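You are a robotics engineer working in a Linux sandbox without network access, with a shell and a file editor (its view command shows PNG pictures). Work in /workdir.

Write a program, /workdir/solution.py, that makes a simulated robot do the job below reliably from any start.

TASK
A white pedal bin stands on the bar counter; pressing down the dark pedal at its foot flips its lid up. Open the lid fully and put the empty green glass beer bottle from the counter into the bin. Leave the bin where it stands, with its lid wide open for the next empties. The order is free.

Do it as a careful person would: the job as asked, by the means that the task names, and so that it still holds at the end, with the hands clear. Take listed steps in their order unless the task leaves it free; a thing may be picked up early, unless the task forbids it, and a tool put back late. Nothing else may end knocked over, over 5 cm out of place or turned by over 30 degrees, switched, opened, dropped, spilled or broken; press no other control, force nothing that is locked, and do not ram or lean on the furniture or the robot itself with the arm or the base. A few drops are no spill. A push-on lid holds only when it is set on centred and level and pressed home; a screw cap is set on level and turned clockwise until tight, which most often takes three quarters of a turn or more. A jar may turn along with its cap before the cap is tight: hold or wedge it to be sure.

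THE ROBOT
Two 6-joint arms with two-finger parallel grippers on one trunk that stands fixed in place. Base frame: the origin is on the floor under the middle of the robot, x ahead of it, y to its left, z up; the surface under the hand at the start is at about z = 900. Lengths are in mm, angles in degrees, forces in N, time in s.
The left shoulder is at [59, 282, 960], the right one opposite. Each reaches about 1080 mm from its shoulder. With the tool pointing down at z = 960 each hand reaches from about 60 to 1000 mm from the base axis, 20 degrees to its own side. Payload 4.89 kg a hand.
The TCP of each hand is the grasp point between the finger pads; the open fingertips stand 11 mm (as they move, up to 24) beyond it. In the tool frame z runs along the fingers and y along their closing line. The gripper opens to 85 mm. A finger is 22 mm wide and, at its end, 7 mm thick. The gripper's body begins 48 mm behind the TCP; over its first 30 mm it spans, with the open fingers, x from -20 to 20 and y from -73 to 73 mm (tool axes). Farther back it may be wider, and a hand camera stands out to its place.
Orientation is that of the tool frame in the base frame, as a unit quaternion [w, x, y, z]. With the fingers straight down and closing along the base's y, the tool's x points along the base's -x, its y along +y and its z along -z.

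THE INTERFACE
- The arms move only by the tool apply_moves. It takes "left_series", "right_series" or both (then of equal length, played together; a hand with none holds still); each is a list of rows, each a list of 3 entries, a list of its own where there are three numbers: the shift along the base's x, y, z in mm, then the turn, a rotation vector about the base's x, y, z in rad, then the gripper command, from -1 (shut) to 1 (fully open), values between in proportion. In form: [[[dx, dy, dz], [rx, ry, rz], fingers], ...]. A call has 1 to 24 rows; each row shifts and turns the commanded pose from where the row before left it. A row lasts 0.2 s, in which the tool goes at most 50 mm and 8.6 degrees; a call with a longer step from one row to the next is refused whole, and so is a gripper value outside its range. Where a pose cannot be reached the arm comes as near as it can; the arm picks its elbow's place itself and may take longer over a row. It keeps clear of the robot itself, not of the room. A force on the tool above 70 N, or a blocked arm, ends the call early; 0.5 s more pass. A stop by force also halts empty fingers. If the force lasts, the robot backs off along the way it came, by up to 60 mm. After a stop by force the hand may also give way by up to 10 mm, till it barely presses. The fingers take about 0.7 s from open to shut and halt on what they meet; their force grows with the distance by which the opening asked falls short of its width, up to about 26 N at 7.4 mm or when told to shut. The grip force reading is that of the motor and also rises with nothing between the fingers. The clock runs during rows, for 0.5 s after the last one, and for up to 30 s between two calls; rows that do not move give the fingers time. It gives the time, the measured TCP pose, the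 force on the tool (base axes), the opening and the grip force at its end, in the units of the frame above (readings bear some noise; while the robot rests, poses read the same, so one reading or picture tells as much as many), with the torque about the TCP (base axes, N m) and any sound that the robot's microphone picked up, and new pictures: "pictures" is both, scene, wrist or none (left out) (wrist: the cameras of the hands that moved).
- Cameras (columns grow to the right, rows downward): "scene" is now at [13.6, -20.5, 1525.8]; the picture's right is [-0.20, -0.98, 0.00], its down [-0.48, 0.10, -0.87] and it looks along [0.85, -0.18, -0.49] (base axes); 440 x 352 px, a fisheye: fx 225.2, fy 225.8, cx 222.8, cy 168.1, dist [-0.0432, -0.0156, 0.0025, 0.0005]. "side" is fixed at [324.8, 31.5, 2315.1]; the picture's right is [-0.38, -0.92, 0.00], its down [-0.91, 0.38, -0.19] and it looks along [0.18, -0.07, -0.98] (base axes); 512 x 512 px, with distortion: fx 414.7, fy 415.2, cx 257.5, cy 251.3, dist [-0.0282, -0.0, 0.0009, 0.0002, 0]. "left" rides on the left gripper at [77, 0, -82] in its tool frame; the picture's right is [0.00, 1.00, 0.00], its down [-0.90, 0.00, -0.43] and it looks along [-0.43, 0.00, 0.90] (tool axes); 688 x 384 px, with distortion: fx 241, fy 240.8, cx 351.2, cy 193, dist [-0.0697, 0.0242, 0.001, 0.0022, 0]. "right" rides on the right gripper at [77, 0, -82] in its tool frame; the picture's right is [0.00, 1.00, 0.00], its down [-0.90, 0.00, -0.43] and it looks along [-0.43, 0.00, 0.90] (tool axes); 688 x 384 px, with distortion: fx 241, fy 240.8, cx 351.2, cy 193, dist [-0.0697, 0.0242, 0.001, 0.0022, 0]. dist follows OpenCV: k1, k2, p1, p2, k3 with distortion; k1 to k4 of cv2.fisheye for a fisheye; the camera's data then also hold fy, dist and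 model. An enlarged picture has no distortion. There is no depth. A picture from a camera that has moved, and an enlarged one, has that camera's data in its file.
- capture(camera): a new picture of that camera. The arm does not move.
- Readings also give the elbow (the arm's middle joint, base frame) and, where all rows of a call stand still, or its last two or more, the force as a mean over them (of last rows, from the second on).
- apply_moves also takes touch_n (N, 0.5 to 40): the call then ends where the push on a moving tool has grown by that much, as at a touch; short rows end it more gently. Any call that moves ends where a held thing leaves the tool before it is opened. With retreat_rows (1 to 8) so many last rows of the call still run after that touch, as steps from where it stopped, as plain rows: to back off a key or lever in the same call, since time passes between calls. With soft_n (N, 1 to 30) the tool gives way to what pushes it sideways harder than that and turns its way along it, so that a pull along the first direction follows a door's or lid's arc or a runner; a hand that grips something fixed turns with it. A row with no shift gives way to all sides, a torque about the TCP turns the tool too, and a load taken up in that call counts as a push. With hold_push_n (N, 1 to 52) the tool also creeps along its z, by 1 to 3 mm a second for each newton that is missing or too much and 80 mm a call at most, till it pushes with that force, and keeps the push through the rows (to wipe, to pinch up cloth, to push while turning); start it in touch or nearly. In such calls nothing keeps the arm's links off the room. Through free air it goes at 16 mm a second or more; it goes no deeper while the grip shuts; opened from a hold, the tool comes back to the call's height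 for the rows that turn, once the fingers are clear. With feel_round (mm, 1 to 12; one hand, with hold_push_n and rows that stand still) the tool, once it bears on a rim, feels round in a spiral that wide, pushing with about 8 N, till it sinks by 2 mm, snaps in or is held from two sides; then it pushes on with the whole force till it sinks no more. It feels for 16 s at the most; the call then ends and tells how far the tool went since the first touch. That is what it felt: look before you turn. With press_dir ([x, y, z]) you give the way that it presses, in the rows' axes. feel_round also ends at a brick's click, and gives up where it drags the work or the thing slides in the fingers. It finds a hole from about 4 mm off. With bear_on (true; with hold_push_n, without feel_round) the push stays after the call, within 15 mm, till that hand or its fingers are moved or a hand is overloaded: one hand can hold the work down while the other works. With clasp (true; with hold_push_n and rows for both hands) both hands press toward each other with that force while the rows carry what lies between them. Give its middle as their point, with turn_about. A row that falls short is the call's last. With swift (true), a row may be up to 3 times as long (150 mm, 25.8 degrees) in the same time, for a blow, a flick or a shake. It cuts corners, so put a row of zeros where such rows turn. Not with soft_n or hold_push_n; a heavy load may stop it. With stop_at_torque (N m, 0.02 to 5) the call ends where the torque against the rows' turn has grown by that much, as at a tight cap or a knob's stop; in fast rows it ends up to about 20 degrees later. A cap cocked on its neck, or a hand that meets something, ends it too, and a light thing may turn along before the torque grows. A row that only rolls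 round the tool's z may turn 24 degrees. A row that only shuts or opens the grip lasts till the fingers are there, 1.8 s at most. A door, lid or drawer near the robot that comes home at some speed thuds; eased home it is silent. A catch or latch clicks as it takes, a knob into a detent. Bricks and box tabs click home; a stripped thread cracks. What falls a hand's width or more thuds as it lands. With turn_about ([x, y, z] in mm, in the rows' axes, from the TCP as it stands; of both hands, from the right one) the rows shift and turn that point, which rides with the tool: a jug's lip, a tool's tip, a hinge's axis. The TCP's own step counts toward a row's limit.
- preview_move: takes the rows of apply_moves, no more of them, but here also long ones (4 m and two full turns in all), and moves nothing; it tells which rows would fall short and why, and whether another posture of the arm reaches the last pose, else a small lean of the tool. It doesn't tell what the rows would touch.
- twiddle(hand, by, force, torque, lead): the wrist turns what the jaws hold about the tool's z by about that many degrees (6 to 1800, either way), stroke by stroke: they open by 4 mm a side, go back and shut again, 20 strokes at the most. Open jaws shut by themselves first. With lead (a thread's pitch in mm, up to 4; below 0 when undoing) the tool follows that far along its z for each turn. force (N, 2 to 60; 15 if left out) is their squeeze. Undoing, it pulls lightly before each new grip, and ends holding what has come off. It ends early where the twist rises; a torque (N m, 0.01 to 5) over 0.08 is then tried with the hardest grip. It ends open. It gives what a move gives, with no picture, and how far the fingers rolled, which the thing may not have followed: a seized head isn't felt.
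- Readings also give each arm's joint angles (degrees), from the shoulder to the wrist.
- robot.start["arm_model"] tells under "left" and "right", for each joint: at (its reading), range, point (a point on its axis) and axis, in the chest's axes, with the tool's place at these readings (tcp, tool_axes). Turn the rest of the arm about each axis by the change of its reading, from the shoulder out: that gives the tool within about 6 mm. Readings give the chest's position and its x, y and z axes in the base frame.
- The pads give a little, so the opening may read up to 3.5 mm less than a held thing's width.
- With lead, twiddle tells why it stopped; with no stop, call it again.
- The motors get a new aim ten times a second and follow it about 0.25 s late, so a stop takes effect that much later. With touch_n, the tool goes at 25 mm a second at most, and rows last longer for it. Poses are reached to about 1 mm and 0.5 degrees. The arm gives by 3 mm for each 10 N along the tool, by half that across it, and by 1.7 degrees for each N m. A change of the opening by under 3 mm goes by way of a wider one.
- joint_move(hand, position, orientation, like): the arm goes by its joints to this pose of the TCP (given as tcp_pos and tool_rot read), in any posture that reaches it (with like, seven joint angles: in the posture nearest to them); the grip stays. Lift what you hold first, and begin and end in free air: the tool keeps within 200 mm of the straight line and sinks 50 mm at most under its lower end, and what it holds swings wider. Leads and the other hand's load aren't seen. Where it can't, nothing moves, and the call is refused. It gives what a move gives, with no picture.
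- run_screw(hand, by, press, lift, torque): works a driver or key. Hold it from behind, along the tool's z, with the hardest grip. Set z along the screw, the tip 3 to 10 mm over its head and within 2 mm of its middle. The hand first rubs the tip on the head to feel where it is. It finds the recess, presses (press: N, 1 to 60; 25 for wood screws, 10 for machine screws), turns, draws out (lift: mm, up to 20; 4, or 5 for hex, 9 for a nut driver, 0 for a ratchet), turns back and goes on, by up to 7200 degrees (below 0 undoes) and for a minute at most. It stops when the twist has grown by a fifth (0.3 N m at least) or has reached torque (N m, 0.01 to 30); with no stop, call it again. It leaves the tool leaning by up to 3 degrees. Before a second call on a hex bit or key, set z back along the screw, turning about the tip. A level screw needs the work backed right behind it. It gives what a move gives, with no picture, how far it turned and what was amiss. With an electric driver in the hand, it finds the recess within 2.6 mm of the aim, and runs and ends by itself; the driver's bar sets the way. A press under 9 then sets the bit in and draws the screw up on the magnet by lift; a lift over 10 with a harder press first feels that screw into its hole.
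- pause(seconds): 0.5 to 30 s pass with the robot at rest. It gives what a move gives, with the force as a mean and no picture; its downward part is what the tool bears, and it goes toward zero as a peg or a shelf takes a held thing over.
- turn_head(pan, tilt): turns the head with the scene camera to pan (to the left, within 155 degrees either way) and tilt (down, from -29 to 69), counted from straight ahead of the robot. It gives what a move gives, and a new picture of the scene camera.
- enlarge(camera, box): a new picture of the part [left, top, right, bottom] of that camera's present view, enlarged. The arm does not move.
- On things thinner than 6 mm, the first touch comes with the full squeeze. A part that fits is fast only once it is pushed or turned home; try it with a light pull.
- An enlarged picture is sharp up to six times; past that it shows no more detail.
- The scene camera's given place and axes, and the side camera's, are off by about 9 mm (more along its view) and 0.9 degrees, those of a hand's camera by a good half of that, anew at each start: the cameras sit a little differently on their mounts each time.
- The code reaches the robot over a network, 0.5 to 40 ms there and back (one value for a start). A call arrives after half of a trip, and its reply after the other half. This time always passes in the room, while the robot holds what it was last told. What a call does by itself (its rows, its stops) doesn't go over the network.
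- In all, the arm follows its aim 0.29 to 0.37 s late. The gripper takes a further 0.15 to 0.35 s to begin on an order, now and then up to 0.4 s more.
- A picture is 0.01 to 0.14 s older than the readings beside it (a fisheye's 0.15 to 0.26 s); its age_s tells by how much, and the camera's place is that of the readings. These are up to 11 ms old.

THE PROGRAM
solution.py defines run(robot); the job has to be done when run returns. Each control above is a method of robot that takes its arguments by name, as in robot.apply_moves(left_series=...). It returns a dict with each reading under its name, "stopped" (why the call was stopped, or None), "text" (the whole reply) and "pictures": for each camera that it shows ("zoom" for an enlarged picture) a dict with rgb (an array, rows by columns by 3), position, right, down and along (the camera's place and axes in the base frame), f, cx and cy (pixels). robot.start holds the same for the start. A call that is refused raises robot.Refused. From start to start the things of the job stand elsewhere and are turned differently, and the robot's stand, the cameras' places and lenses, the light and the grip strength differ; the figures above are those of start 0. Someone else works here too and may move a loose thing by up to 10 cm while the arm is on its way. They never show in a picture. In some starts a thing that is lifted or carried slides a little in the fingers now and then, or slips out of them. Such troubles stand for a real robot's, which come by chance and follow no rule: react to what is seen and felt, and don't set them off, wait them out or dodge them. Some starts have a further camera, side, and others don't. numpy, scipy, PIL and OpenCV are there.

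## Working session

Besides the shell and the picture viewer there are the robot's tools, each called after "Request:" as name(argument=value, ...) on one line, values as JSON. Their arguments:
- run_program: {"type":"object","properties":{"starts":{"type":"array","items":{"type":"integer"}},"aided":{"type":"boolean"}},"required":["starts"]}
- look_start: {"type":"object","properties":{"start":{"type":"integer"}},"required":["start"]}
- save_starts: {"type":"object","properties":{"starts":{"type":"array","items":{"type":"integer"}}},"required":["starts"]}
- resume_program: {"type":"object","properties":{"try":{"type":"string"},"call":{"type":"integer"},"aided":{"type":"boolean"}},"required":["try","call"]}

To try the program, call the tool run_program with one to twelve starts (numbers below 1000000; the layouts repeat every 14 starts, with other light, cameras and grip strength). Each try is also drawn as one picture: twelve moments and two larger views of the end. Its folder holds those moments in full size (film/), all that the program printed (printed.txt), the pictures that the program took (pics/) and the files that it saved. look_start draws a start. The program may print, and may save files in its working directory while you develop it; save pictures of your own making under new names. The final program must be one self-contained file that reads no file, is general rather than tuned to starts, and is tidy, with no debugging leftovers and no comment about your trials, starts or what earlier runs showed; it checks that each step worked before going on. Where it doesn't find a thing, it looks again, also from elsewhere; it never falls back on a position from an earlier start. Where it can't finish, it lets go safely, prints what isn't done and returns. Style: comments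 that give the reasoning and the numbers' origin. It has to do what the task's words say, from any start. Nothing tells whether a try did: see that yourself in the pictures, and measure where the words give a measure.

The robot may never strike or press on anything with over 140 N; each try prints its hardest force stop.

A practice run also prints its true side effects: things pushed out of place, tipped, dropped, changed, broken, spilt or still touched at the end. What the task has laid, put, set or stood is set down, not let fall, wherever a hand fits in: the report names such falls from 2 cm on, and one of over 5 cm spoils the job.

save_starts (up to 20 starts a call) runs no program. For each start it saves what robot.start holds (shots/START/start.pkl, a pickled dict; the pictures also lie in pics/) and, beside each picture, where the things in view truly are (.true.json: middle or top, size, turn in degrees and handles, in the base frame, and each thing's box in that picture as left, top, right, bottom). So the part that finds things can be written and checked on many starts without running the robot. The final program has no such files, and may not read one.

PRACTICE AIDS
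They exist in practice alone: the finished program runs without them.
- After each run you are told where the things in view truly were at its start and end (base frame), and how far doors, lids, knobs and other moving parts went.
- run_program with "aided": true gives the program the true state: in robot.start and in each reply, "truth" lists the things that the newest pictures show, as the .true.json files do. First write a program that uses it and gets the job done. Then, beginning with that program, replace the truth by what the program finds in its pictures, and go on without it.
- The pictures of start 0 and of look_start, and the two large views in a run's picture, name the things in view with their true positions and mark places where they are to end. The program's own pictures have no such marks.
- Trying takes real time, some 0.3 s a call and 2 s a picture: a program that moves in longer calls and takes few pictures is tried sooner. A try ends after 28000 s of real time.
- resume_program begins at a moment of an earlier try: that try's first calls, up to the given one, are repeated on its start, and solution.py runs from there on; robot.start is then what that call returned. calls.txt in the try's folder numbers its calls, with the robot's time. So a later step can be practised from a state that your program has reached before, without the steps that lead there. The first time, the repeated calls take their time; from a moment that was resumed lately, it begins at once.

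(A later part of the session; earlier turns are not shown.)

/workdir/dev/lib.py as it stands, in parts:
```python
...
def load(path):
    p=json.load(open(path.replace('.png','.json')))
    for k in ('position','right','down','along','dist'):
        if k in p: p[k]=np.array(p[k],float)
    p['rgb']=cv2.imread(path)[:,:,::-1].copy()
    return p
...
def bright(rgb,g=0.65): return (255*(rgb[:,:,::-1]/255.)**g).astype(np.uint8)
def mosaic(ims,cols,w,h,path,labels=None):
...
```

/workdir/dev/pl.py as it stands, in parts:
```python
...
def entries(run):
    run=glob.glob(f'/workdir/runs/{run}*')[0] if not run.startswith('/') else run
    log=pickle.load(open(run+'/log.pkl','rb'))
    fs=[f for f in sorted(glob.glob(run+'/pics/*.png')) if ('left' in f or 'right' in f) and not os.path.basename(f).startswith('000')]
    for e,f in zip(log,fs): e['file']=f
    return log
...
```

```bash
cd /workdir; cat dev/aid.py dev/pl.py dev/lib.py dev/t_mock.py dev/t_plan.py dev/build.sh; ls runs
```

```text
class Aided(Job):
    th = {}
    def call(self, control, **args):
        reply = super().call(control, **args)
        for t in reply.get('truth', []):
            old = self.th.get(t['name'])
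            if old and t['name'] not in ('pedal bin lid', 'pedal') and not any(h is not None for h in self.held.values()) and np.linalg.norm(np.subtract(old['centre'], t['centre'])) > 3:
                print('  MOVED', t['name'], old['centre'], t['centre'], t.get('tilt'), self.now['time_s'])
            self.th[t['name']] = t
        if reply.get('heard'): print('  heard', reply['heard'], self.now['time_s'])
        return reply
    def picture(self, hand):
        p = super().picture(hand)
        self.log.append(dict(hand=hand, t=self.now['time_s'], pose=self.pose(hand), width=self.width(hand), truth=dict(self.th), held=self.held[hand], other=self.joints(OTHER[hand]), why=sys._getframe(1).f_code.co_name + '/' + sys._getframe(2).f_code.co_name))
        pickle.dump(self.log, open('log.pkl', 'wb'))
        return p
    def true_bottle(self):
        b = self.th['empty beer bottle']
        return np.array(b['centre']) - 114 * UP, UP
    def see_room(self, views):
        th, room = self.th, self.room
        b = th['pedal bin']; room.bin = np.r_[b['centre'][:2], 900.]; room.facing = b['yaw'] - 90.
        room.lamp = np.r_[th['bar lamp switch']['centre'][:2], 900.] + [33, 0, 0]; room.lamp_facing = 103.
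        room.bottle = self.true_bottle(); self.see_lid(views)
        n = th['paper napkins']; h = heading(n['yaw']); c = np.array(n['centre'])
        room.clutter = lambda p: np.minimum(to_block(np.abs((p-c)@h)-78, np.abs((p-c)@np.cross(UP,h))-30, p[...,2]-1030), to_block(c[1]+110-p[...,1], p[...,2]-1000, 300-p[...,0]))
    def see_lid(self, views):
        self.room.lid = (self.th['pedal bin lid']['now'],)
    def check_bin(self, views):
        if np.linalg.norm(self.room.bin[:2] - self.th['pedal bin']['centre'][:2]) > 8: raise Stuck('bin moved')
    def check_bottle(self, views):
        if np.linalg.norm(self.room.bottle[0] - self.true_bottle()[0]) > 8: raise Stuck('bottle moved')
    def see_held(self, hand, views):
        b = self.th['empty beer bottle']; tcp, rot = self.pose(hand)
        base, axis = self.held[hand]
        print('  held: centre off', ((b['centre'] - tcp) @ rot - base - 114 * axis).round(), 'tilt', b['tilt'], 'w', self.width(hand))

import sys, pickle, time
def run(robot):
    job = Aided(robot); job.log = []
    job.th.update({t['name']: t for t in robot.start['truth']})
    for hand in HANDS:
        job.shift(hand, 150 * UP, 30)
    for attempt in range(3):
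        try:
            job.survey()
            if attempt == 0: job.call('turn_head', pan=-14, tilt=42); job.call('enlarge', camera='scene', box=[110, 30, 340, 260])
            if job.room.lid[0] < 85:
                job.look_at(job.room.on_bin(165, 0, PEDAL_TOP), -heading(job.room.facing) - 1.3 * UP, 400)
                job.open_lid()
                job.survey()
            job.look_at(job.room.bottle[0] + 120 * UP, heading(0) - 0.8 * UP, 350)
            job.pick()
            job.put([h for h in HANDS if job.held[h] is not None][0])
            job.look_at(job.room.bin + 228 * UP, -UP, 280)
            break
        except Stuck as e:
            print('STUCK', e, job.now['time_s'])
            if job.binned or 'moved' not in str(e): break
    print('end', job.now['time_s'], time.process_time())
from core import *
import lib, glob, pickle, os
from lib import load, bright, mosaic
np.set_printoptions(suppress=True, linewidth=160, precision=1)
def entries(run):
    run=glob.glob(f'/workdir/runs/{run}*')[0] if not run.startswith('/') else run
    log=pickle.load(open(run+'/log.pkl','rb'))
    fs=[f for f in sorted(glob.glob(run+'/pics/*.png')) if ('left' in f or 'right' in f) and not os.path.basename(f).startswith('000')]
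    for e,f in zip(log,fs): e['file']=f
    return log
def draw(v,pts,im=None,col=(0,0,255),k=2):
    if im is None: im=cv2.resize(bright(v.rgb,0.7),None,fx=k,fy=k,interpolation=cv2.INTER_CUBIC)
    for z in v.pixel(pts).ravel():
        if np.isfinite(z): cv2.circle(im,(int((z.real+.5)*k*16-8),int((z.imag+.5)*k*16-8)),20,col,-1,cv2.LINE_AA,4)
    return im
def crop(v,im,pts,m=25,k=2):
    z=v.pixel(pts).ravel(); z=z[np.isfinite(z)]
    if not len(z): return im
    return im[max(int((z.imag.min()-m)*k),0):int((z.imag.max()+m)*k),max(int((z.real.min()-m)*k),0):int((z.real.max()+m)*k)]
import numpy as np, cv2, json, pickle, glob
def load(path):
    p=json.load(open(path.replace('.png','.json')))
    for k in ('position','right','down','along','dist'):
        if k in p: p[k]=np.array(p[k],float)
    p['rgb']=cv2.imread(path)[:,:,::-1].copy()
    return p
def axes(p): return np.array([p['right'],p['down'],p['along']])
def project(p,X):
    c=(np.asarray(X,float)-p['position'])@axes(p).T
    z=np.maximum(c[...,2],1e-6); x=c[...,0]/z; y=c[...,1]/z
    m=p.get('model'); 
    if m=='fisheye':
        rr=np.hypot(c[...,0],c[...,1])+1e-9; t=np.arctan2(rr,c[...,2]); k=p['dist']
        td=t*(1+k[0]*t**2+k[1]*t**4+k[2]*t**6+k[3]*t**8); x=c[...,0]/rr*td; y=c[...,1]/rr*td
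    elif m=='radial':
        k1,k2,p1,p2,k3=p['dist']; r2=x*x+y*y; g=1+k1*r2+k2*r2**2+k3*r2**3
        x,y=x*g+2*p1*x*y+p2*(r2+2*x*x), y*g+p1*(r2+2*y*y)+2*p2*x*y
    return np.stack([p['f']*x+p['cx'],p.get('fy',p['f'])*y+p['cy']],-1)
def ray(p,uv):
    uv=np.array(uv,float).reshape(-1,1,2); K=np.array([[p['f'],0,p['cx']],[0,p.get('fy',p['f']),p['cy']],[0,0,1]])
    m=p.get('model')
    if m=='fisheye': n=cv2.fisheye.undistortPoints(uv,K,np.array(p['dist']))
    elif m=='radial': n=cv2.undistortPoints(uv,K,np.array(p['dist']))
    else: n=cv2.undistortPoints(uv,K,None)
    d=np.c_[n[:,0],np.ones(len(n))]@axes(p); return d/np.linalg.norm(d,axis=1)[:,None]
def hit(p,uv,axis,val):
    d=ray(p,uv); t=(val-p['position'][axis])/d[:,axis]; return p['position']+d*t[:,None]
def tri(obs):
    A=np.zeros((3,3));b=np.zeros(3)
    for p,uv in obs:
        d=ray(p,uv)[0]; M=np.eye(3)-np.outer(d,d); A+=M; b+=M@p['position']
    X=np.linalg.solve(A,b); return X.round(0),[np.round(np.linalg.norm(np.cross(X-p['position'],ray(p,uv)[0])),1) for p,uv in obs]
def start(i): return pickle.load(open(f'/workdir/shots/{i}/start.pkl','rb'))
def truth(i):
    th={}
    for f in glob.glob(f'/workdir/shots/{i%14}/pics/*.true.json'):
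        for t in json.load(open(f))['things']: th[t['name']]=t
    return th
def bright(rgb,g=0.65): return (255*(rgb[:,:,::-1]/255.)**g).astype(np.uint8)
def mosaic(ims,cols,w,h,path,labels=None):
    out=[]
    for k,im in enumerate(ims):
        c=np.zeros((h,w,3),np.uint8); s=min(w/im.shape[1],h/im.shape[0]); im=cv2.resize(im,None,fx=s,fy=s,interpolation=cv2.INTER_CUBIC if s>1 else cv2.INTER_AREA)[:h,:w]; c[:im.shape[0],:im.shape[1]]=im
        if labels is not None: cv2.putText(c,str(labels[k]),(3,16),0,0.55,(0,255,255),1,cv2.LINE_AA)
        out.append(c)
    while len(out)%cols: out.append(np.zeros((h,w,3),np.uint8))
    cv2.imwrite(path,np.vstack([np.hstack(out[k:k+cols]) for k in range(0,len(out),cols)]))
import core, sys, time
from core import *
from t_plan import true_room, truth, desc
np.set_printoptions(suppress=True)
class Mock(Job):
    def __init__(s, room):
        class R: start={}
        super().__init__(R); s.room=room; s.p={h:(np.array([513,282,1380.])*MIRROR[h],tool_axes(0,0)) for h in HANDS}; s.log=[]
    def pose(s,h): return s.p[h]
    def joints(s,h): return joints_for(h,*s.p[h])
    def width(s,h): return 27 if s.held[h] is not None else s.opening[h]
    def fingers(s,h,o): s.opening[h]=o
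    def picture(s,h): return None
    def trace(s,h,pos,rot,pace,touch_n=None): s.p[h]=(pos[-1],rot[-1]); return False
    def see_room(s,v): pass
    def check_bin(s,v): pass
def myroute(arm,a,b,known,rng,_r=route):
    t=time.time(); p=_r(arm,a,b,known,rng)
    if p is None: print('    route FAIL',arm.hand,round(time.time()-t,1))
    else:
        d=resample(p,8); c=arm.clearance(d[8:-4]).min() if len(d)>14 else 99
        if c<22 or time.time()-t>3 or arm.held is not None: print(f'    route {arm.hand} len {len(d)*8} clear {c:.0f} strain {arm.strain(d).max():.2f} {time.time()-t:.1f}s')
    return p
core.route=myroute
if __name__=='__main__':
  for i in map(int,sys.argv[1:]):
    room=true_room(truth(i)); j=Mock(room); print('layout',i); t=time.time()
    try:
        j.survey()
        presser,tcp,rot,spot,lr=j.plan_opening(); pusher=OTHER[presser]; print('  open',presser,desc(rot),np.round(spot),desc(lr))
        for h in HANDS: j.fingers(h,0)
        j.go(presser,tcp+HOVER*UP,rot); j.p[presser]=(tcp-30*UP,rot); room.lid=(68,); room.pedal_top=914
        j.go(pusher,room.on_lid(68,*spot,-LID_OFF)-24*lr[:,2],lr); room.lid=(94,); j.retire(pusher)
        j.p[presser]=(tcp+55*UP,rot); room.pedal_top=944; j.retire(presser)
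        for h in HANDS: j.fingers(h,85)
        j.survey()
        h,rot=j.plan_pick(); neck=room.bottle[0]+NECK_GRIP*UP
        j.go(h,neck-STAND_OFF*rot[:,2],rot); j.p[h]=(neck+LIFT*UP,rot); j.held[h]=(-NECK_GRIP*rot[2],rot[2]); room.bottle=None
        sc,tcp,rot=place_poses(j.arm(h),j.joints(h),j.rng)[0]; print('  place',round(sc),desc(rot))
        j.go(h,tcp+40*UP,rot); room.bottle=(tcp+rot@j.held[h][0],UP); j.held[h]=None; j.fingers(h,RELEASE); j.retire(h)
    except Stuck as e: print('  STUCK',e)
    print(f'  {time.time()-t:.0f}s',flush=True)
from core import *
from lib import truth
import time, sys
def true_room(th):
    b=th['pedal bin']; l=th['pedal bin lid']
    room=Room(np.r_[b['centre'][:2],900.],b['yaw']-90.)
    room.lamp=np.r_[th['bar lamp switch']['centre'][:2],900.]+[33,0,0]; room.lamp_facing=103.
    room.bottle=(np.r_[th['empty beer bottle']['centre'][:2],900.],UP)
    n=th['paper napkins']; h=heading(n['yaw']); c=np.array(n['centre'])
    room.clutter=lambda p: np.minimum(to_block(np.abs((p-c)@h)-78,np.abs((p-c)@np.cross(UP,h))-30,p[...,2]-1030),to_block(c[1]+110-p[...,1],p[...,2]-1000,300-p[...,0]))
    return room
def park(hand): return joints_for(hand,np.array([330,400,1380.])*MIRROR[hand],tool_axes(0,0))
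def desc(rot): return f"az{azimuth_of(rot[:,2]):.0f} t{np.degrees(np.arccos(-rot[2,2])):.0f}"
if __name__=='__main__':
  rng=np.random.default_rng(0)
  for i in map(int,sys.argv[1:]):
    room=true_room(truth(i)); print('layout',i,room.bin[:2],round(room.facing))
    for hand in HANDS:
        t=time.time()
        oth=arm_balls(OTHER[hand],park(OTHER[hand]),hand_balls(85))
        pp=pedal_poses(Arm(hand,room,oth,0)); s=f'  {hand}: '
        if pp:
            sc,tcp,rot=pp[0]; s+=f'pedal {sc:.0f} {desc(rot)} '
            lp=lid_poses(Arm(OTHER[hand],room,arm_balls(hand,joints_for(hand,tcp-22*UP,rot),hand_balls(0)),0))
            if lp: s+=f'lid {lp[0][0]:.0f} {lp[0][1]} {desc(lp[0][2])}'
        s+=f' ({time.time()-t:.1f}s)|'
        op=replace(room,lid=(94,))
        for al in (-45,-30,-15,0,15,30,45):
            pk=pick_poses(Arm(hand,op,oth,85),al); car=Arm(hand,replace(op,bottle=None),oth,30,held_at(al)); pl=place_poses(car)
            s+=f' {al}:{pk[0][0] if pk else -1:.0f}/{pl[0][0] if pl else -1:.0f}'
        print(s,flush=True)
#!/bin/bash
cd /workdir/dev
cat parts/[1-7]*.py > core.py
cat core.py $1 > ../solution.py
002_start13
003_start7
004_start7
005_start7
006_start7
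007_start7
008_start2
008_start5
009_start5
010_start2
011_start5
012_start2
013_start2
014_start1
014_start2
014_start5
015_start5
016_start1
```

Request:
look_start(start=5)

```text
time_s: 0.0
left_tcp_pos: [512.6, 281.8, 1229.6]
left_tool_rot: [0.0, 0.0, 1.0, 0.0]
left_force: [0.2, 0.2, -0.9]
left_ft_torque: [0.01, 0.01, 0.0]
left_grip_width: 85.0
left_finger_force: 0.1
left_joint angles: [0.5, -3.8, 0.0, 80.9, 77.1, 90.0, 0.5]
left_elbow: [32.1, 413.1, 1383.2]
right_tcp_pos: [512.7, -281.7, 1229.3]
right_tool_rot: [0.0, 0.0, 1.0, 0.0]
right_force: [0.2, 0.1, 0.5]
right_ft_torque: [0.01, 0.02, 0.02]
right_grip_width: 85.0
right_finger_force: 0.1
right_joint angles: [0.5, -3.8, 0.0, 81.0, 77.1, 90.0, 0.5]
right_elbow: [30.3, -414.1, 1384.6]
chest position: [0.1, 0.1, 960.1]
chest axes: [[1.0, 0.0, 0.0], [0.0, 1.0, 0.0], [0.0, 0.0, 1.0]]
head pan, tilt: [-15.0, 17.2]
pictures: runs/017_start5/pics/000_scene.png, runs/017_start5/pics/000_right.png, runs/017_start5/pics/000_left.png, runs/017_start5/pics/000_side.png
```

```bash
cd /workdir; ls runs/014_start5 runs/014_start5/pics runs/015_start5/pics runs/016_start1/pics; cat runs/014_start5/printed.txt; cat runs/015_start5/printed.txt | head -40; cat dev/exp4.py; cat shots/5/pics/*scene.true.json | head -150
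```

```text
runs/014_start5:
calls.txt
film
film.png
log.pkl
pics
printed.txt
solution.py

runs/014_start5/pics:
000_left.json
000_left.png
000_right.json
000_right.png
000_scene.json
000_scene.png
000_side.json
000_side.png
005_left.json
005_left.png
007_left.json
007_left.png
010_right.json
010_right.png
014_right.json
014_right.png
016_right.json
016_right.png
017_scene.json
017_scene.png
018_zoom.json
018_zoom.png
020_left.json
020_left.png
023_left.json
023_left.png
029_left.json
029_left.png
030_right.json
030_right.png
046_right.json
046_right.png

runs/015_start5/pics:
047_right.json
047_right.png
048_scene.json
048_scene.png
049_scene.json
049_scene.png
050_scene.json
050_scene.png
051_scene.json
051_scene.png
052_scene.json
052_scene.png
053_scene.json
053_scene.png
054_scene.json
054_scene.png
055_scene.json
055_scene.png
056_zoom.json
056_zoom.png

runs/016_start1/pics:
048_right.json
048_right.png
049_scene.json
049_scene.png
050_scene.json
050_scene.png
051_scene.json
051_scene.png
052_scene.json
052_scene.png
053_scene.json
053_scene.png
054_scene.json
054_scene.png
055_scene.json
055_scene.png
056_scene.json
056_scene.png
057_scene.json
057_scene.png
058_zoom.json
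058_zoom.png
look left 30
opening 17
pedal [ 1.  1. -4.] [-1.0, -0.8, 17.0]
STUCK the pedal did not lift the lid 72.9
end 72.9 3.561698479
[862.3, -31.7, 962.8] [-1.41, -0.79, 20.22] 3.5 [701.0, -82.0, 1072.0] 93.0 0
[862.3, -31.6, 962.7] [-1.57, -0.51, 25.21] 3.5 [701.0, -82.0, 1072.0] 93.0 0
[862.2, -31.5, 962.7] [1.99, -2.41, 26.7] 3.5 [701.0, -82.0, 1072.0] 93.0 0
[862.3, -31.5, 962.7] [-2.21, -0.82, 30.55] 3.5 [701.0, -82.0, 1072.0] 93.0 0
[862.3, -31.4, 962.7] [-2.71, -1.18, 34.05] 3.5 [701.0, -82.0, 1072.0] 93.0 0
[862.3, -31.4, 962.6] [-2.73, 0.64, 39.12] 3.5 [701.0, -82.0, 1072.0] 93.0 0
[862.3, -31.3, 962.6] [-2.87, -0.98, 42.55] 3.6 [701.0, -82.0, 1072.0] 93.0 0
[862.4, -31.3, 962.5] [-7.13, 2.1, 46.37] 3.6 [701.0, -82.0, 1073.0] 93.0 0

def run(robot):
    job = Job(robot); job.opening = dict(left=0, right=0)
    for k in range(14):
        job.call('apply_moves', left_series=[[[0, 0, -1], [0, 0, 0], -1]] * 2 + [[[0, 0, 0], [0, 0, 0], -1]] * 3, pictures='scene')
        t = {t['name']: t for t in job.now['truth']}
        f = job.now['left_mean force']; b = t['pedal bin']
        print(job.now['left_tcp_pos'], f, t['pedal bin lid']['now'], b['centre'], b['yaw'], b['tilt'])
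        if f[2] > 45: break
    job.call('enlarge', camera='right', box=[0, 60, 300, 260])
{"time_s": 0.0, "things": [{"name": "pedal bin lid", "centre": [702.0, -82.0, 1263.0], "handles": [[838.0, -76.0, 1251.0]], "moves": "turns", "axis": [0.05, -1.0, 0.0], "pivot": [576.0, -88.0, 1249.0], "now": -0.0, "shut_open": [0.0, 94.0], "box": [145, 176, 221, 215]}, {"name": "empty beer bottle", "centre": [424.0, -122.0, 1014.0], "size": [60.0, 60.0, 228.0], "yaw": 151.0, "tilt": 0, "foot_top_z": [900.0, 1128.0], "box": [205, 276, 227, 330]}, {"name": "pedal bin", "centre": [701.0, -82.0, 1072.0], "size": [250.0, 250.0, 345.0], "yaw": 93.0, "tilt": 0, "foot_top_z": [900.0, 1245.0], "box": [146, 197, 222, 295]}, {"name": "paper cup", "centre": [571.0, 402.0, 933.0], "size": [66.0, 66.0, 65.0], "yaw": -90.0, "tilt": 0, "foot_top_z": [900.0, 965.0], "box": [59, 275, 85, 305]}, {"name": "order pad", "centre": [441.0, 277.0, 904.0], "size": [100.0, 150.0, 8.0], "yaw": -110.0, "tilt": 0, "foot_top_z": [900.0, 908.0], "box": [65, 295, 133, 353]}, {"name": "marker pen", "centre": [578.0, 216.0, 909.0], "size": [100.0, 20.0, 18.0], "yaw": 5.0, "tilt": 0, "foot_top_z": [900.0, 918.0], "box": [109, 285, 125, 310]}, {"name": "cream bowl", "centre": [668.0, 326.0, 928.0], "size": [140.0, 136.0, 56.0], "yaw": -90.0, "tilt": 0, "foot_top_z": [900.0, 956.0], "box": [72, 256, 111, 294]}, {"name": "paper napkins", "centre": [696.0, 155.0, 966.0], "size": [147.0, 37.0, 124.0], "yaw": -70.0, "tilt": 0, "foot_top_z": [904.0, 1028.0], "box": [106, 243, 153, 289]}, {"name": "yellow token tin lid", "centre": [466.0, 529.0, 969.0], "handles": [[406.0, 524.0, 969.0]], "moves": "turns", "axis": [-0.07, 1.0, 0.0], "pivot": [522.0, 533.0, 962.0], "now": -0.0, "shut_open": [0.0, 95.0], "box": [17, 273, 64,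 329]}, {"name": "olive money case lid", "centre": [627.0, 521.0, 979.0], "handles": [[557.0, 516.0, 979.0]], "moves": "turns", "axis": [-0.07, 1.0, 0.0], "pivot": [693.0, 526.0, 972.0], "now": -0.0, "shut_open": [0.0, 95.0], "box": [26, 248, 74, 298]}, {"name": "sticky notes", "centre": [533.0, 114.0, 905.0], "size": [76.0, 76.0, 10.0], "yaw": -80.0, "tilt": 0, "foot_top_z": [900.0, 910.0], "box": [130, 293, 158, 320]}, {"name": "bar lamp switch", "centre": [690.0, -371.0, 919.0], "handles": [[690.0, -371.0, 922.0]], "moves": "turns", "axis": [1.0, 0.0, 0.0], "pivot": [690.0, -370.0, 917.0], "now": 10.0, "shut_open": [-10.0, 10.0]}, {"name": "napkin holder", "centre": [696.0, 155.0, 947.0], "size": [150.0, 55.0, 93.0], "yaw": -70.0, "tilt": 0, "foot_top_z": [900.0, 993.0], "box": [112, 258, 155, 291]}, {"name": "yellow token tin", "centre": [467.0, 529.0, 930.0], "size": [70.0, 110.0, 61.0], "yaw": -86.0, "tilt": 0, "foot_top_z": [900.0, 961.0], "box": [19, 276, 70, 336]}, {"name": "olive money case", "centre": [628.0, 521.0, 935.0], "size": [120.0, 130.0, 71.0], "yaw": -86.0, "tilt": 0, "foot_top_z": [900.0, 971.0], "box": [28, 251, 80, 307]}]}
```

View /workdir/runs/014_start5/film.png

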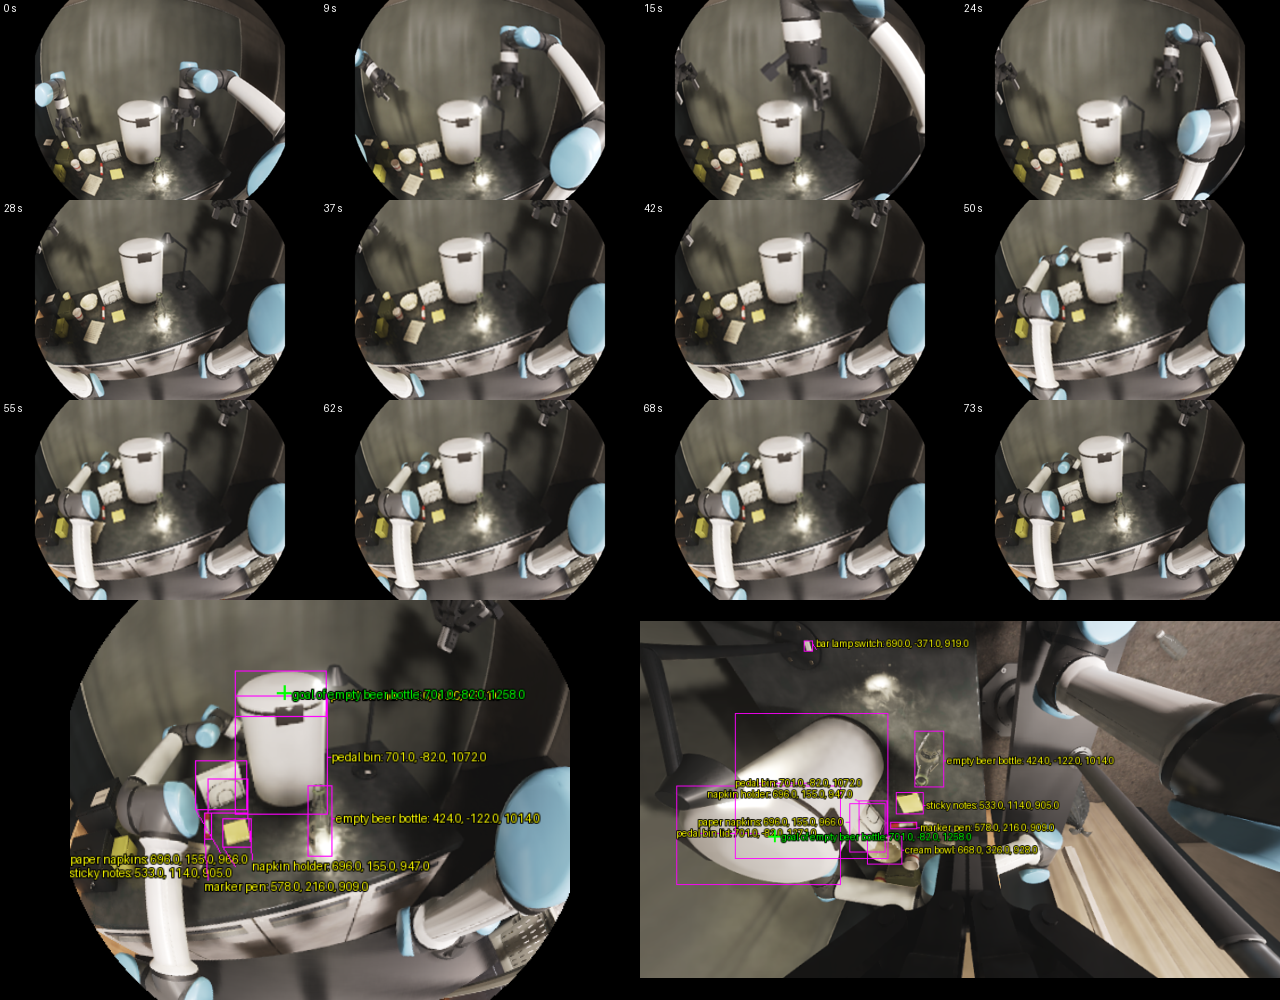

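```bash
cd /workdir/dev; cat > v2.py <<'E'
from pl import *
import sys
es=entries(sys.argv[1])
sel=[int(a) for a in sys.argv[2:]] or range(len(es))
ims=[bright(load(es[k]['file'])['rgb'],0.75) for k in sel]
mosaic(ims,2,688,384,'m.png',[f"{k} {es[k]['why']}" for k in sel])
E
python v2.py 014_start5 0 1 2 3 4 5 7 8
```

```text
(no output)
```

View /workdir/dev/m.png

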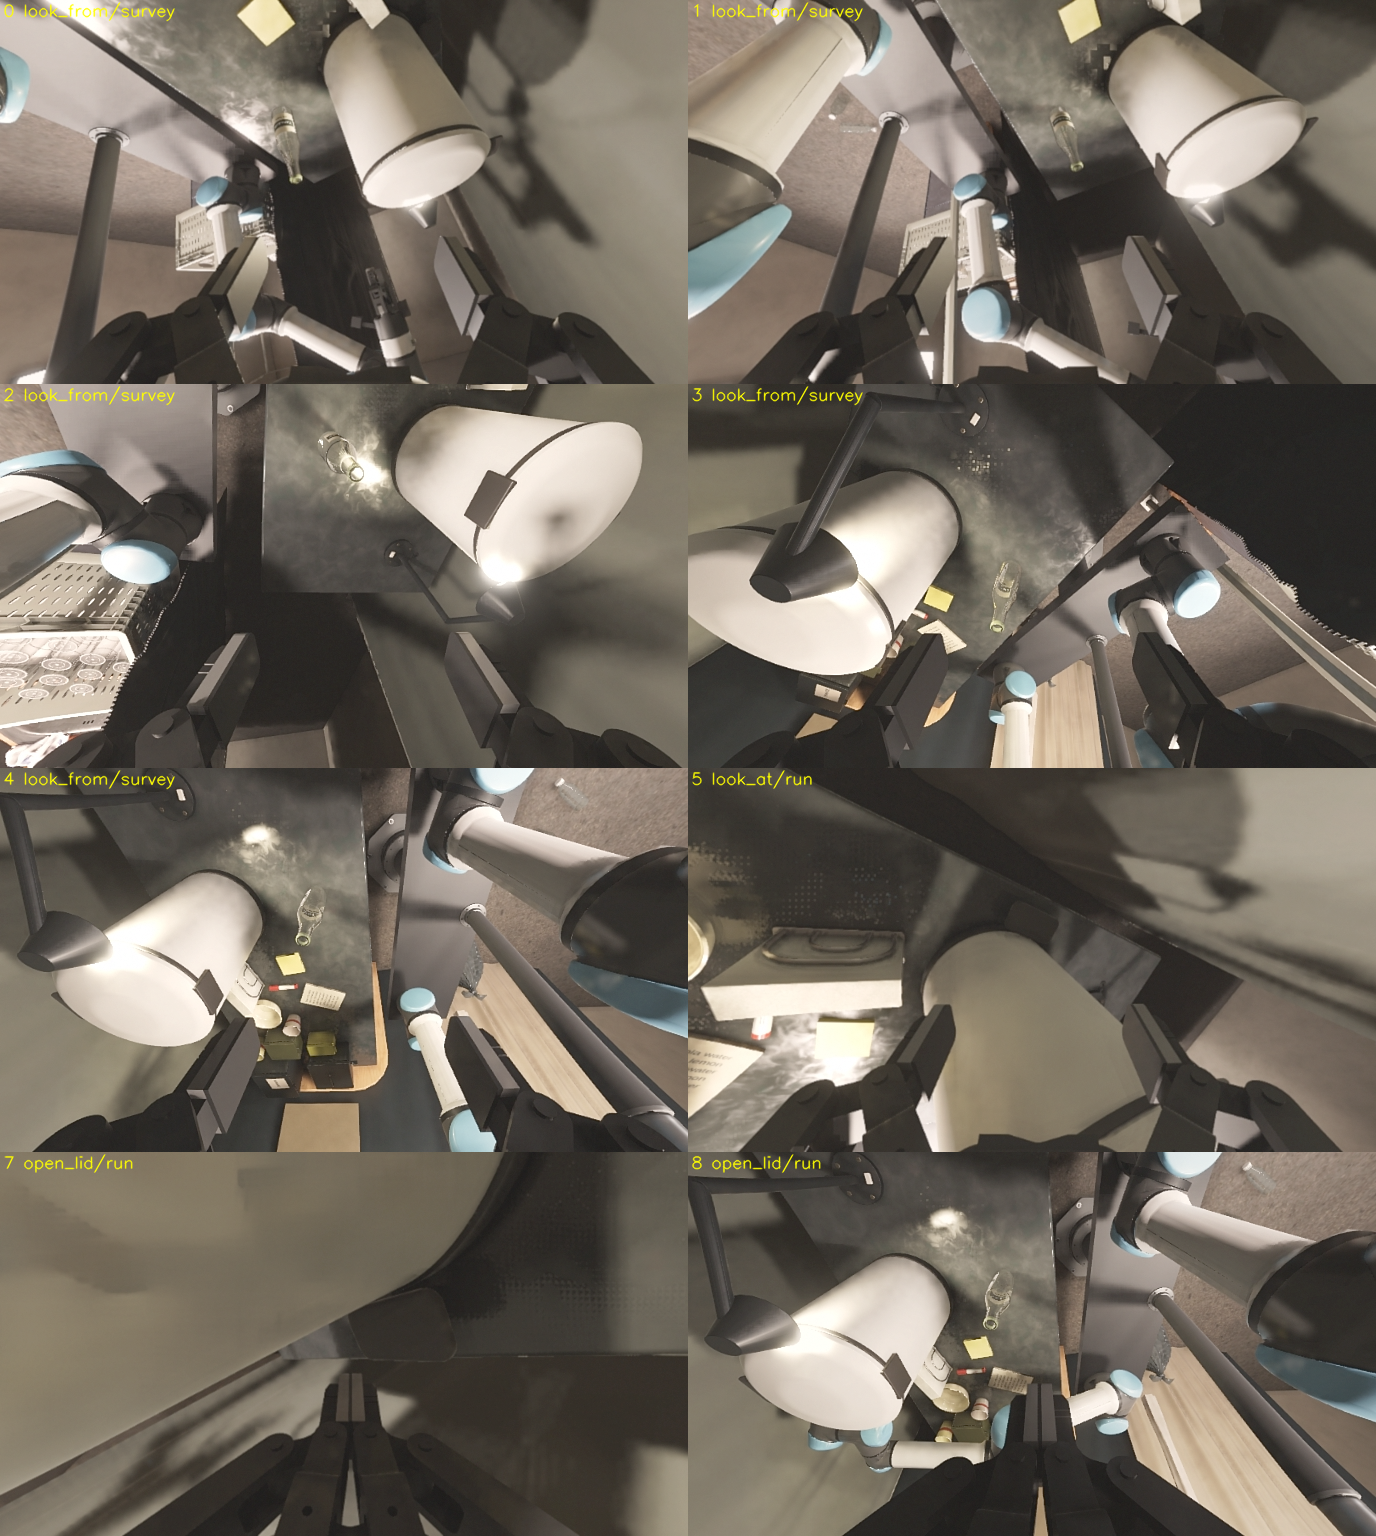

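```bash
cd /workdir/dev; for f in exp1.py exp2.py exp3.py; do echo "== $f"; cat $f; done; for r in 003 004 005 006 007; do echo "== $r"; head -c 1800 ../runs/${r}*/printed.txt; done; grep -l swift ../runs/*/solution.py
```

```text
== exp1.py
def run(robot):
    J = Job(robot); J.grip['left']=0
    def state(tag):
        t={t['name']: t for t in J.now.get('truth',[])}
        print(tag, J.now['time_s'], (J.now['stopped'] or '')[:90], J.now.get('heard'), J.now['left_force'], J.now['left_tcp_pos'], [(v.get('now'),v['centre'],v.get('tilt')) for k,v in t.items() if 'bin' in k or k=='pedal'])
    p0=J.pose('left')[0]
    for up,steps in ((30,[66]),(30,[75,-15]),(30,[90,-40]),(60,[100,-10]),(60,[120,-50]),(60,[140,-80]),(30,[120,-80])):
        J.line('left',p0+up*UP,pace=10); J.line('left',p0+up*UP,pace=10,pictures='scene'); state('  up')
        if [t for t in J.now['truth'] if t['name']=='pedal bin lid'][0]['now']>60: break
        J.call('apply_moves',left_series=[[[0,0,-s],[0,0,0],-1] for s in steps],pictures='scene',swift=max(steps)>50); state((up,steps))
== exp2.py
def lid_point(room,angle,a,v,b):
    t=np.radians(angle); f=heading(room.facing)
    return room.bin+np.multiply.outer(-BIN_R+a*np.cos(t)-b*np.sin(t),f)+np.multiply.outer(v,np.cross(UP,f))+np.multiply.outer(1249+a*np.sin(t)+b*np.cos(t),UP)
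def run(robot):
    J = Job(robot); J.grip['left']=0
    room=J.room=Room([659,-100],np.pi,[690,-421]); room.bottle=(np.array([420,-336,900.]),UP); room.lid=(68,)
    room.clutter=np.array([[596,60,900,596,140,1000,40],[380,480,930,700,480,930,110.]])
    def state(tag):
        t={t['name']: t for t in J.now.get('truth',[])}
        print(tag, J.now['time_s'], (J.now['stopped'] or '')[:60], J.now.get('heard'), J.now['right_force'], J.now['right_tcp_pos'], [(v.get('now'),v['centre'],v.get('tilt')) for k,v in t.items() if 'bin' in k or 'beer' in k])
    hand='right'
    def look(cam,target,zoom=None):
        cam=np.array(cam,float); d=unit(np.array(target,float)-cam)
        C=tool_axes(np.degrees(np.arctan2(d[1],d[0])),np.degrees(np.arccos(-d[2])),np.arange(-180,180,15))
        R=C@Rotation.from_euler('y',25.5,degrees=True).as_matrix()
        q=joints_for(hand,cam-R@[77,0,-82],R); mv=J.mover(hand); c=mv.clearance(q); k=np.argmax(np.minimum(c,35)-np.nan_to_num(np.abs(q[:,5]))*3); print('look',c[k])
        if c[k]<15: return
        J.go(mv,q[k],pictures='wrist'); J.call('enlarge',camera=hand,box=zoom or [180,95,520,290])
    look([440,-450,1330],[700,-340,1280]); look([640,-650,1330],[700,-340,1280]); look([560,-330,1500],[700,-340,1250])
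    look([400,-640,1100],[420,-336,1020],[120,60,580,330])
    J.fingers(hand,0); mv=J.mover(hand)
    az,ti,ro,a,v=grid(np.arange(-60,100,15),[45,60,75,90],np.arange(0,360,45),[70,110,150,190],[-60,-30,0,30,60])
    R=tool_axes(az,ti,ro); cs=[]
    for ang,b in ((68,-40),(68,-6),(81,-6),(94,-6)):
        room.lid=(ang,); qq=joints_for(hand,lid_point(room,ang,a,v,b)-24*R[...,2],R); ok=in_range(qq); c=np.full(len(qq),-99.)
        g=mv.gaps(qq[ok]); g[:,[17,18,21,22]]+=30; c[ok]=g.min(-1); cs.append(c)
    c=np.min(cs,0); k=np.argmax(np.minimum(c,25)+a*0.02); print('push',c[k],az[k],ti[k],ro[k],a[k],v[k])
    room.lid=(68,)
    J.go(mv,joints_for(hand,lid_point(room,68,a[k],v[k],-40)-24*R[k,:,2],R[k]),pictures='both'); state('standoff')
    for ang in (66,70,74,80,86,90,94,98,102):
        ok=J.line(hand,lid_point(room,ang,a[k],v[k],-6)-24*R[k,:,2],pace=5,touch_n=4,pictures='scene'); state(ang)
        if not ok: break
    J.line(hand,lid_point(room,80,a[k],v[k],-30)-24*R[k,:,2],pace=10,pictures='both'); state('back')
    room.lid=(94,)
    J.line('left',J.pose('left')[0]+75*UP,pace=8,pictures='scene'); state('released')
    J.go(J.mover('left'),joints_for('left',np.array([350,400,1330.]),tool_axes(0,0)))
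    look([560,-100,1480],[680,-100,1100]); look([470,-250,1400],[790,-100,1370])
    J.fingers(hand,85)
    foot=room.bottle[0]; al=30
    R0=tool_axes(0,al); hold=(R0.T@(-205*UP),R0.T@UP)
    R=tool_axes(0,al)
    J.go(J.mover(hand),joints_for(hand,foot+205*UP-90*R[:,2],R),pictures='wrist')
    J.line(hand,foot+205*UP,pace=15,pictures='wrist')
    print('width',J.fingers(hand,0),J.now['right_finger_force'],J.now['right_force'])
    room.bottle=None
    J.line(hand,foot+250*UP,pace=12,pictures='both'); state('lifted'); r=J.call('pause',seconds=1); print({k:v for k,v in r.items() if 'right' in k and ('force' in k or 'torque' in k or 'grip' in k)})
    mv=J.mover(hand,30,hold=hold)
    az,dx,dy=grid(np.arange(0,360,10.),np.arange(-60,61,20),np.arange(-60,61,20)); R=tool_axes(az,al)
    c=np.minimum(*[mv.clearance(joints_for(hand,room.bin+np.c_[dx,dy,0*dx+z+205],R)) for z in (940,1020)]); k=np.argmax(c-np.hypot(dx,dy)*.01); print('place',c[k],az[k],dx[k],dy[k])
    J.go(mv,joints_for(hand,room.bin+[dx[k],dy[k],1020+205],R[k]),pace=25,pictures='both'); state('in')
    J.line(hand,J.pose(hand)[0]-115*UP,pace=5,touch_n=3,pictures='both'); state('down')
    J.fingers(hand,55)
    J.line(hand,J.pose(hand)[0]-70*R[k,:,2],pace=12,pictures='both'); state('released')
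    J.go(J.mover(hand),joints_for(hand,np.array([350,-400,1330.]),tool_axes(0,0)),pictures='both'); state('end')
== exp3.py

def run(robot):
    job = Job(robot)
    orig = job.call
    def call(control, **args):
        if control == 'apply_moves':
            a = {k: v for k, v in args.items() if 'series' in k}
            rows = list(a.values())[0]
            print(len(rows), np.linalg.norm(rows[5][0]).round(1), np.degrees(np.linalg.norm(rows[5][1])).round(1), robot.preview_move(**a)['text'][:300])
        t = job.now['time_s']; r = orig(control, **args)
        print('   ', r['stopped'], round(r['time_s'] - t, 1), r['left_joint angles'])
        return r
    job.call = call
    p0, r0 = job.pose('left')
    for pace in (40, 30, 20, 40):
        for goal in ((np.array([380, 330, 1400.]), tool_axes(-55, 42)), (p0, r0)):
            path = route(job.arm('left'), job.joints('left'), joints_for('left', *goal), job.rng)
            try:
                job.trace('left', *links('left', resample(path, 6))[:2], pace)
            except Stuck as e:
                print('STUCK', pace)
== 003
  route (16, np.float64(69.0), np.float64(0.0))
  route (16, np.float64(69.0), np.float64(0.0))
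  route (47, np.float64(26.0), np.float64(0.0))
  stop left stopped in row 12 (left hand): the force on the tool changed by as much as was asked; the commanded pose now lies on the row's line, as far along as the tool got 20 [-0.1, -0.5, 0.9]
touch [501.56583447 -99.7        950.04035094]
touch 20.1 [('pedal bin lid', -0.0, [658.0, -100.0, 1263.0], None), ('empty beer bottle', None, [420.0, -336.0, 1014.0], 0), ('pedal bin', None, [659.0, -100.0, 1072.0], 0), ('pedal', 0.0, [509.0, -100.0, 939.0], None)]
[501.5 -99.7 949.9] [0.4, 0.3, 6.1] None []
 21.4 [('pedal bin lid', -0.0, [658.0, -100.0, 1263.0], None), ('empty beer bottle', None, [420.0, -336.0, 1014.0], 0), ('pedal bin', None, [659.0, -100.0, 1072.0], 0), ('pedal', 0.0, [509.0, -100.0, 939.0], None)]
[501.4 -99.6 949.8] [-0.7, 1.1, 12.8] None []
 22.6 [('pedal bin lid', 0.0, [658.0, -100.0, 1263.0], None), ('empty beer bottle', None, [420.0, -336.0, 1014.0], 0), ('pedal bin', None, [659.0, -100.0, 1072.0], 0), ('pedal', 0.0, [509.0, -100.0, 939.0], None)]
[501.2 -99.5 947.2] [0.1, 1.6, 13.8] None []
 23.8 [('pedal bin lid', 5.9, [660.0, -100.0, 1276.0], None), ('empty beer bottle', None, [420.0, -336.0, 1014.0], 0), ('pedal bin', None, [659.0, -100.0, 1072.0], 0), ('pedal', 0.6, [509.0, -100.0, 937.0], None)]
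[501.3 -99.5 944.5] [0.4, 0.2, 12.8] None []
 25.0 [('pedal bin lid', 12.7, [664.0, -100.0, 1290.0], None), ('empty beer bottle', None, [420.0, -336.0, 1014.0], 0), ('pedal bin', None, [659.0, -100.0, 1072.0], 0), ('pedal', 1.2, [509.0, -100.0, 934.0], None)]
[501.2 -99.4 941.6] [-0.9, 2.0, 11.8] None []
 26.3 [('pedal bin lid', 19.0, [669.0, -100.0, 1303.0], None), ('empty beer bottle', None, [420.0, -336.0, 101== 004
[10, 10, 10, 4] 21.6 None click [3.1, 0.4, 6.6] [488.5, -99.5, 940.2] [(68.0, [750.0, -100.0, 1371.0], None), (None, [659.0, -100.0, 1072.0], 0), (6.5, [510.0, -100.0, 911.0], None)]
  later 23.1 None None [2.5, -0.5, 7.0] [488.5, -99.4, 940.1] [(68.2, [750.0, -100.0, 1371.0], None), (None, [659.0, -100.0, 1072.0], 0), (6.5, [510.0, -100.0, 911.0], None)]
  up 26.8 None None [-1.8, 0.4, 3.0] [487.3, -99.6, 969.8] [(-0.0, [658.0, -100.0, 1263.0], None), (None, [659.0, -100.0, 1072.0], 0), (0.0, [509.0, -100.0, 939.0], None)]
[12, 12, 12] 28.0 None click [-0.6, 1.5, 14.5] [488.4, -99.5, 939.9] [(68.2, [750.0, -100.0, 1371.0], None), (None, [659.0, -100.0, 1072.0], 0), (6.5, [510.0, -100.0, 911.0], None)]
  later 29.6 None None [-1.6, 2.4, 15.7] [488.4, -99.5, 939.9] [(68.2, [750.0, -100.0, 1371.0], None), (None, [659.0, -100.0, 1072.0], 0), (6.5, [510.0, -100.0, 911.0], None)]
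  up 33.2 None thud [-0.6, 1.8, 8.0] [487.5, -99.4, 969.6] [(-0.0, [658.0, -100.0, 1263.0], None), (None, [659.0, -100.0, 1072.0], 0), (0.0, [509.0, -100.0, 939.0], None)]
[18, 18] 34.3 None click [1.2, 5.0, 18.8] [488.5, -99.5, 939.8] [(68.9, [752.0, -100.0, 1372.0], None), (None, [659.0, -100.0, 1072.0], 0), (6.5, [510.0, -100.0, 911.0], None)]
  later 35.8 None None [1.2, 4.3, 18.4] [488.5, -99.5, 939.8] [(68.2, [751.0, -100.0, 1371.0], None), (None, [659.0, -100.0, 1072.0], 0), (6.5, [510.0, -100.0, 911.0], None)]
  up 39.5 None thud [-3.5, -0.4, 8.0] [487.1, -99.9, 969.8] [(-0.0, [658.0, -100.0, 1263.0], None), (None, [659.0, -100.0, 1072.0], 0), (0.0, [509.0, -100.0, 939.0], None)]
[8, 28] 40.5 None click [-0.2, 2.8, 16.9] [487.7, -99.9, 939.6] [(69.3, [753.0, -100.0, 1372.0], None), (None, [659.0, -100.0, 1072.0], 0), (6.5, [510.0, -100.0, 911.0], None)]
  later 42.0 None None [-0.3, 3.0, 16.== 005
[49, -14] 21.1 None click [1.9, 1.2, 10.2] [488.4, -99.5, 940.1] [(68.2, [751.0, -100.0, 1371.0], None), (None, [659.0, -100.0, 1072.0], 0), (6.5, [510.0, -100.0, 911.0], None)]
  later 22.7 None None [1.5, 1.3, 10.3] [488.4, -99.5, 940.1] [(68.2, [750.0, -100.0, 1371.0], None), (None, [659.0, -100.0, 1072.0], 0), (6.5, [510.0, -100.0, 911.0], None)]
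  up 26.6 None None [-0.6, -0.7, 0.4] [487.7, -99.3, 969.9] [(-0.0, [658.0, -100.0, 1263.0], None), (None, [659.0, -100.0, 1072.0], 0), (0.0, [509.0, -100.0, 939.0], None)]
[25, 25, -15] 27.9 stopped in row 3 (left hand): the force on the tool passed its limit at 70 N (the readings are from after the stop); the commanded pose is now the measured one click [-1.1, 0.7, 0.2] [488.8, -99.3, 940.1] [(68.5, [751.0, -100.0, 1371.0], None), (None, [659.0, -100.0, 1072.0], 0), (6.5, [510.0, -100.0, 911.0], None)]
  later 29.4 None None [0.3, 0.1, 3.4] [488.8, -99.4, 940.6] [(67.1, [748.0, -100.0, 1371.0], None), (None, [659.0, -100.0, 1072.0], 0), (6.4, [510.0, -100.0, 912.0], None)]
  up 33.3 None None [-0.3, 0.7, 0.2] [486.7, -99.8, 970.0] [(-0.0, [658.0, -100.0, 1263.0], None), (None, [659.0, -100.0, 1072.0], 0), (-0.0, [509.0, -100.0, 939.0], None)]
[30, 30, -25] 34.5 None click [2.3, 1.3, 9.5] [488.3, -100.4, 939.8] [(73.8, [763.0, -99.0, 1374.0], None), (None, [660.0, -100.0, 1072.0], 0), (6.5, [511.0, -101.0, 911.0], None)]
  later 36.0 None None [2.0, 0.3, 9.4] [488.3, -100.4, 939.8] [(68.2, [751.0, -99.0, 1371.0], None), (None, [660.0, -100.0, 1072.0], 0), (6.5, [511.0, -101.0, 911.0], None)]
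  up 39.9 None None [-0.3, 0.3, 0.6] [487.1, -99.3, 969.9] [(-0.0, [659.0, -100.0, 1263.0], None), (None, [660.0, -100.0, 1072.0], 0), (0.0, [510.0, -101.0, 939.0], None)]
[20, 49, -34] 41.2 stopped in row 3 (left hand): the force on t== 006
  up 23.4  None [0.8, 0.2, 1.4] [487.9, -99.3, 999.4] [(-0.0, [658.0, -100.0, 1263.0], None), (None, [659.0, -100.0, 1072.0], 0), (-0.0, [509.0, -100.0, 939.0], None)]
(30, [66]) 24.2  click [4.6, -2.8, 10.7] [489.1, -100.6, 941.5] [(64.6, [743.0, -100.0, 1369.0], None), (None, [660.0, -100.0, 1072.0], 0), (6.2, [511.0, -100.0, 913.0], None)]
  up 27.9  None [-1.0, -0.6, -0.2] [487.3, -99.8, 999.8] [(-0.0, [659.0, -100.0, 1263.0], None), (None, [660.0, -100.0, 1072.0], 0), (-0.0, [510.0, -100.0, 939.0], None)]
(30, [75, -15]) 28.9  click [1.2, -2.5, 7.6] [488.0, -99.7, 943.9] [(59.7, [734.0, -99.0, 1365.0], None), (None, [660.0, -100.0, 1072.0], 0), (5.7, [511.0, -101.0, 915.0], None)]
  up 32.5  None [0.0, 0.6, 0.8] [487.5, -99.2, 1000.3] [(-0.0, [659.0, -100.0, 1263.0], None), (None, [660.0, -100.0, 1072.0], 0), (-0.0, [510.0, -101.0, 939.0], None)]
(30, [90, -40]) 33.5 stopped in row 2 (left hand): the force on the tool passed its limit at 70 N (the readings thud [-1.6, 0.5, 4.6] [488.0, -99.3, 969.8] [(-0.0, [659.0, -100.0, 1263.0], None), (None, [660.0, -100.0, 1072.0], 0), (0.0, [510.0, -101.0, 939.0], None)]
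  up 37.3  None [0.1, 0.1, -0.9] [487.6, -99.1, 1029.2] [(-0.0, [659.0, -100.0, 1263.0], None), (None, [660.0, -100.0, 1072.0], 0), (-0.0, [510.0, -101.0, 939.0], None)]
(60, [100, -10]) 38.5 stopped in row 2 (left hand): the force on the tool passed its limit at 70 N (the readings thud [-0.6, -0.1, 3.6] [488.4, -99.4, 969.7] [(-0.0, [660.0, -100.0, 1263.0], None), (None, [661.0, -100.0, 1072.0], 0), (0.0, [511.0, -101.0, 939.0], None)]
  up 42.3  None [-0.3, -0.1, 0.3] [487.5, -100.2, 1030.3] [(-0.0, [660.0, -100.0, 1263.0], None), (None, [661.0, -100.0, 1072.0], 0), (-0.0, [511.0, -101.0, 939.0], None)]
(60, [120, -50]) 43.3 stopped in row 2 (left hand): th== 007
look 95.81648940136091
  route (17, np.float64(66.0), np.float64(0.0))
look 67.87583517763727
  route (32, np.float64(68.0), np.float64(0.0))
look 73.4326412132975
  route (27, np.float64(43.0), np.float64(0.0))
look 48.0468012514209
  route (35, np.float64(40.0), np.float64(0.0))
push 25.322291856821565 -15 90 0 190 -60
  route (60, np.float64(25.0), np.float64(0.0))
standoff 68.7  None [-0.1, -0.5, 0.6] [651.8, -33.9, 1409.3] [(68.2, [750.0, -100.0, 1371.0], None), (None, [420.0, -336.0, 1014.0], 0), (None, [659.0, -100.0, 1072.0], 0)]
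66 71.0  None [-0.3, -0.1, -0.2] [678.7, -33.8, 1420.8] [(68.2, [750.0, -100.0, 1371.0], None), (None, [420.0, -336.0, 1014.0], 0), (None, [659.0, -100.0, 1072.0], 0)]
70 72.7  None [0.4, -0.3, 0.2] [689.5, -34.2, 1425.2] [(70.0, [754.0, -100.0, 1372.0], None), (None, [420.0, -336.0, 1014.0], 0), (None, [659.0, -100.0, 1072.0], 0)]
74 74.3  None [-0.6, 0.1, -0.1] [703.1, -33.7, 1430.4] [(74.1, [763.0, -100.0, 1374.0], None), (None, [420.0, -336.0, 1014.0], 0), (None, [659.0, -100.0, 1072.0], 0)]
80 76.1  None [0.0, -0.1, 0.9] [722.5, -33.5, 1434.9] [(79.8, [776.0, -100.0, 1376.0], None), (None, [420.0, -336.0, 1014.0], 0), (None, [659.0, -100.0, 1072.0], 0)]
86 78.0  None [0.0, -0.4, -0.5] [740.8, -33.4, 1437.8] [(85.1, [787.0, -100.0, 1376.0], None), (None, [420.0, -336.0, 1014.0], 0), (None, [659.0, -100.0, 1072.0], 0)]
90 79.6  None [0.6, -0.5, 0.5] [754.6, -34.2, 1438.4] [(89.1, [796.0, -100.0, 1375.0], None), (None, [420.0, -336.0, 1014.0], 0), (None, [659.0, -100.0, 1072.0], 0)]
94 81.2  None [-0.4, -0.3, -0.2] [768.1, -33.7, 1439.5] [(94.0, [807.0, -100.0, 1374.0], None), (None, [420.0, -336.0, 1014.0], 0), (None, [659.0, -100.0, 1072.0], 0)]
  stop right stopped in row 4 (right hand): the force on the tool changed by as much as ../runs/005_start7/solution.py
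../runs/006_start7/solution.py
```

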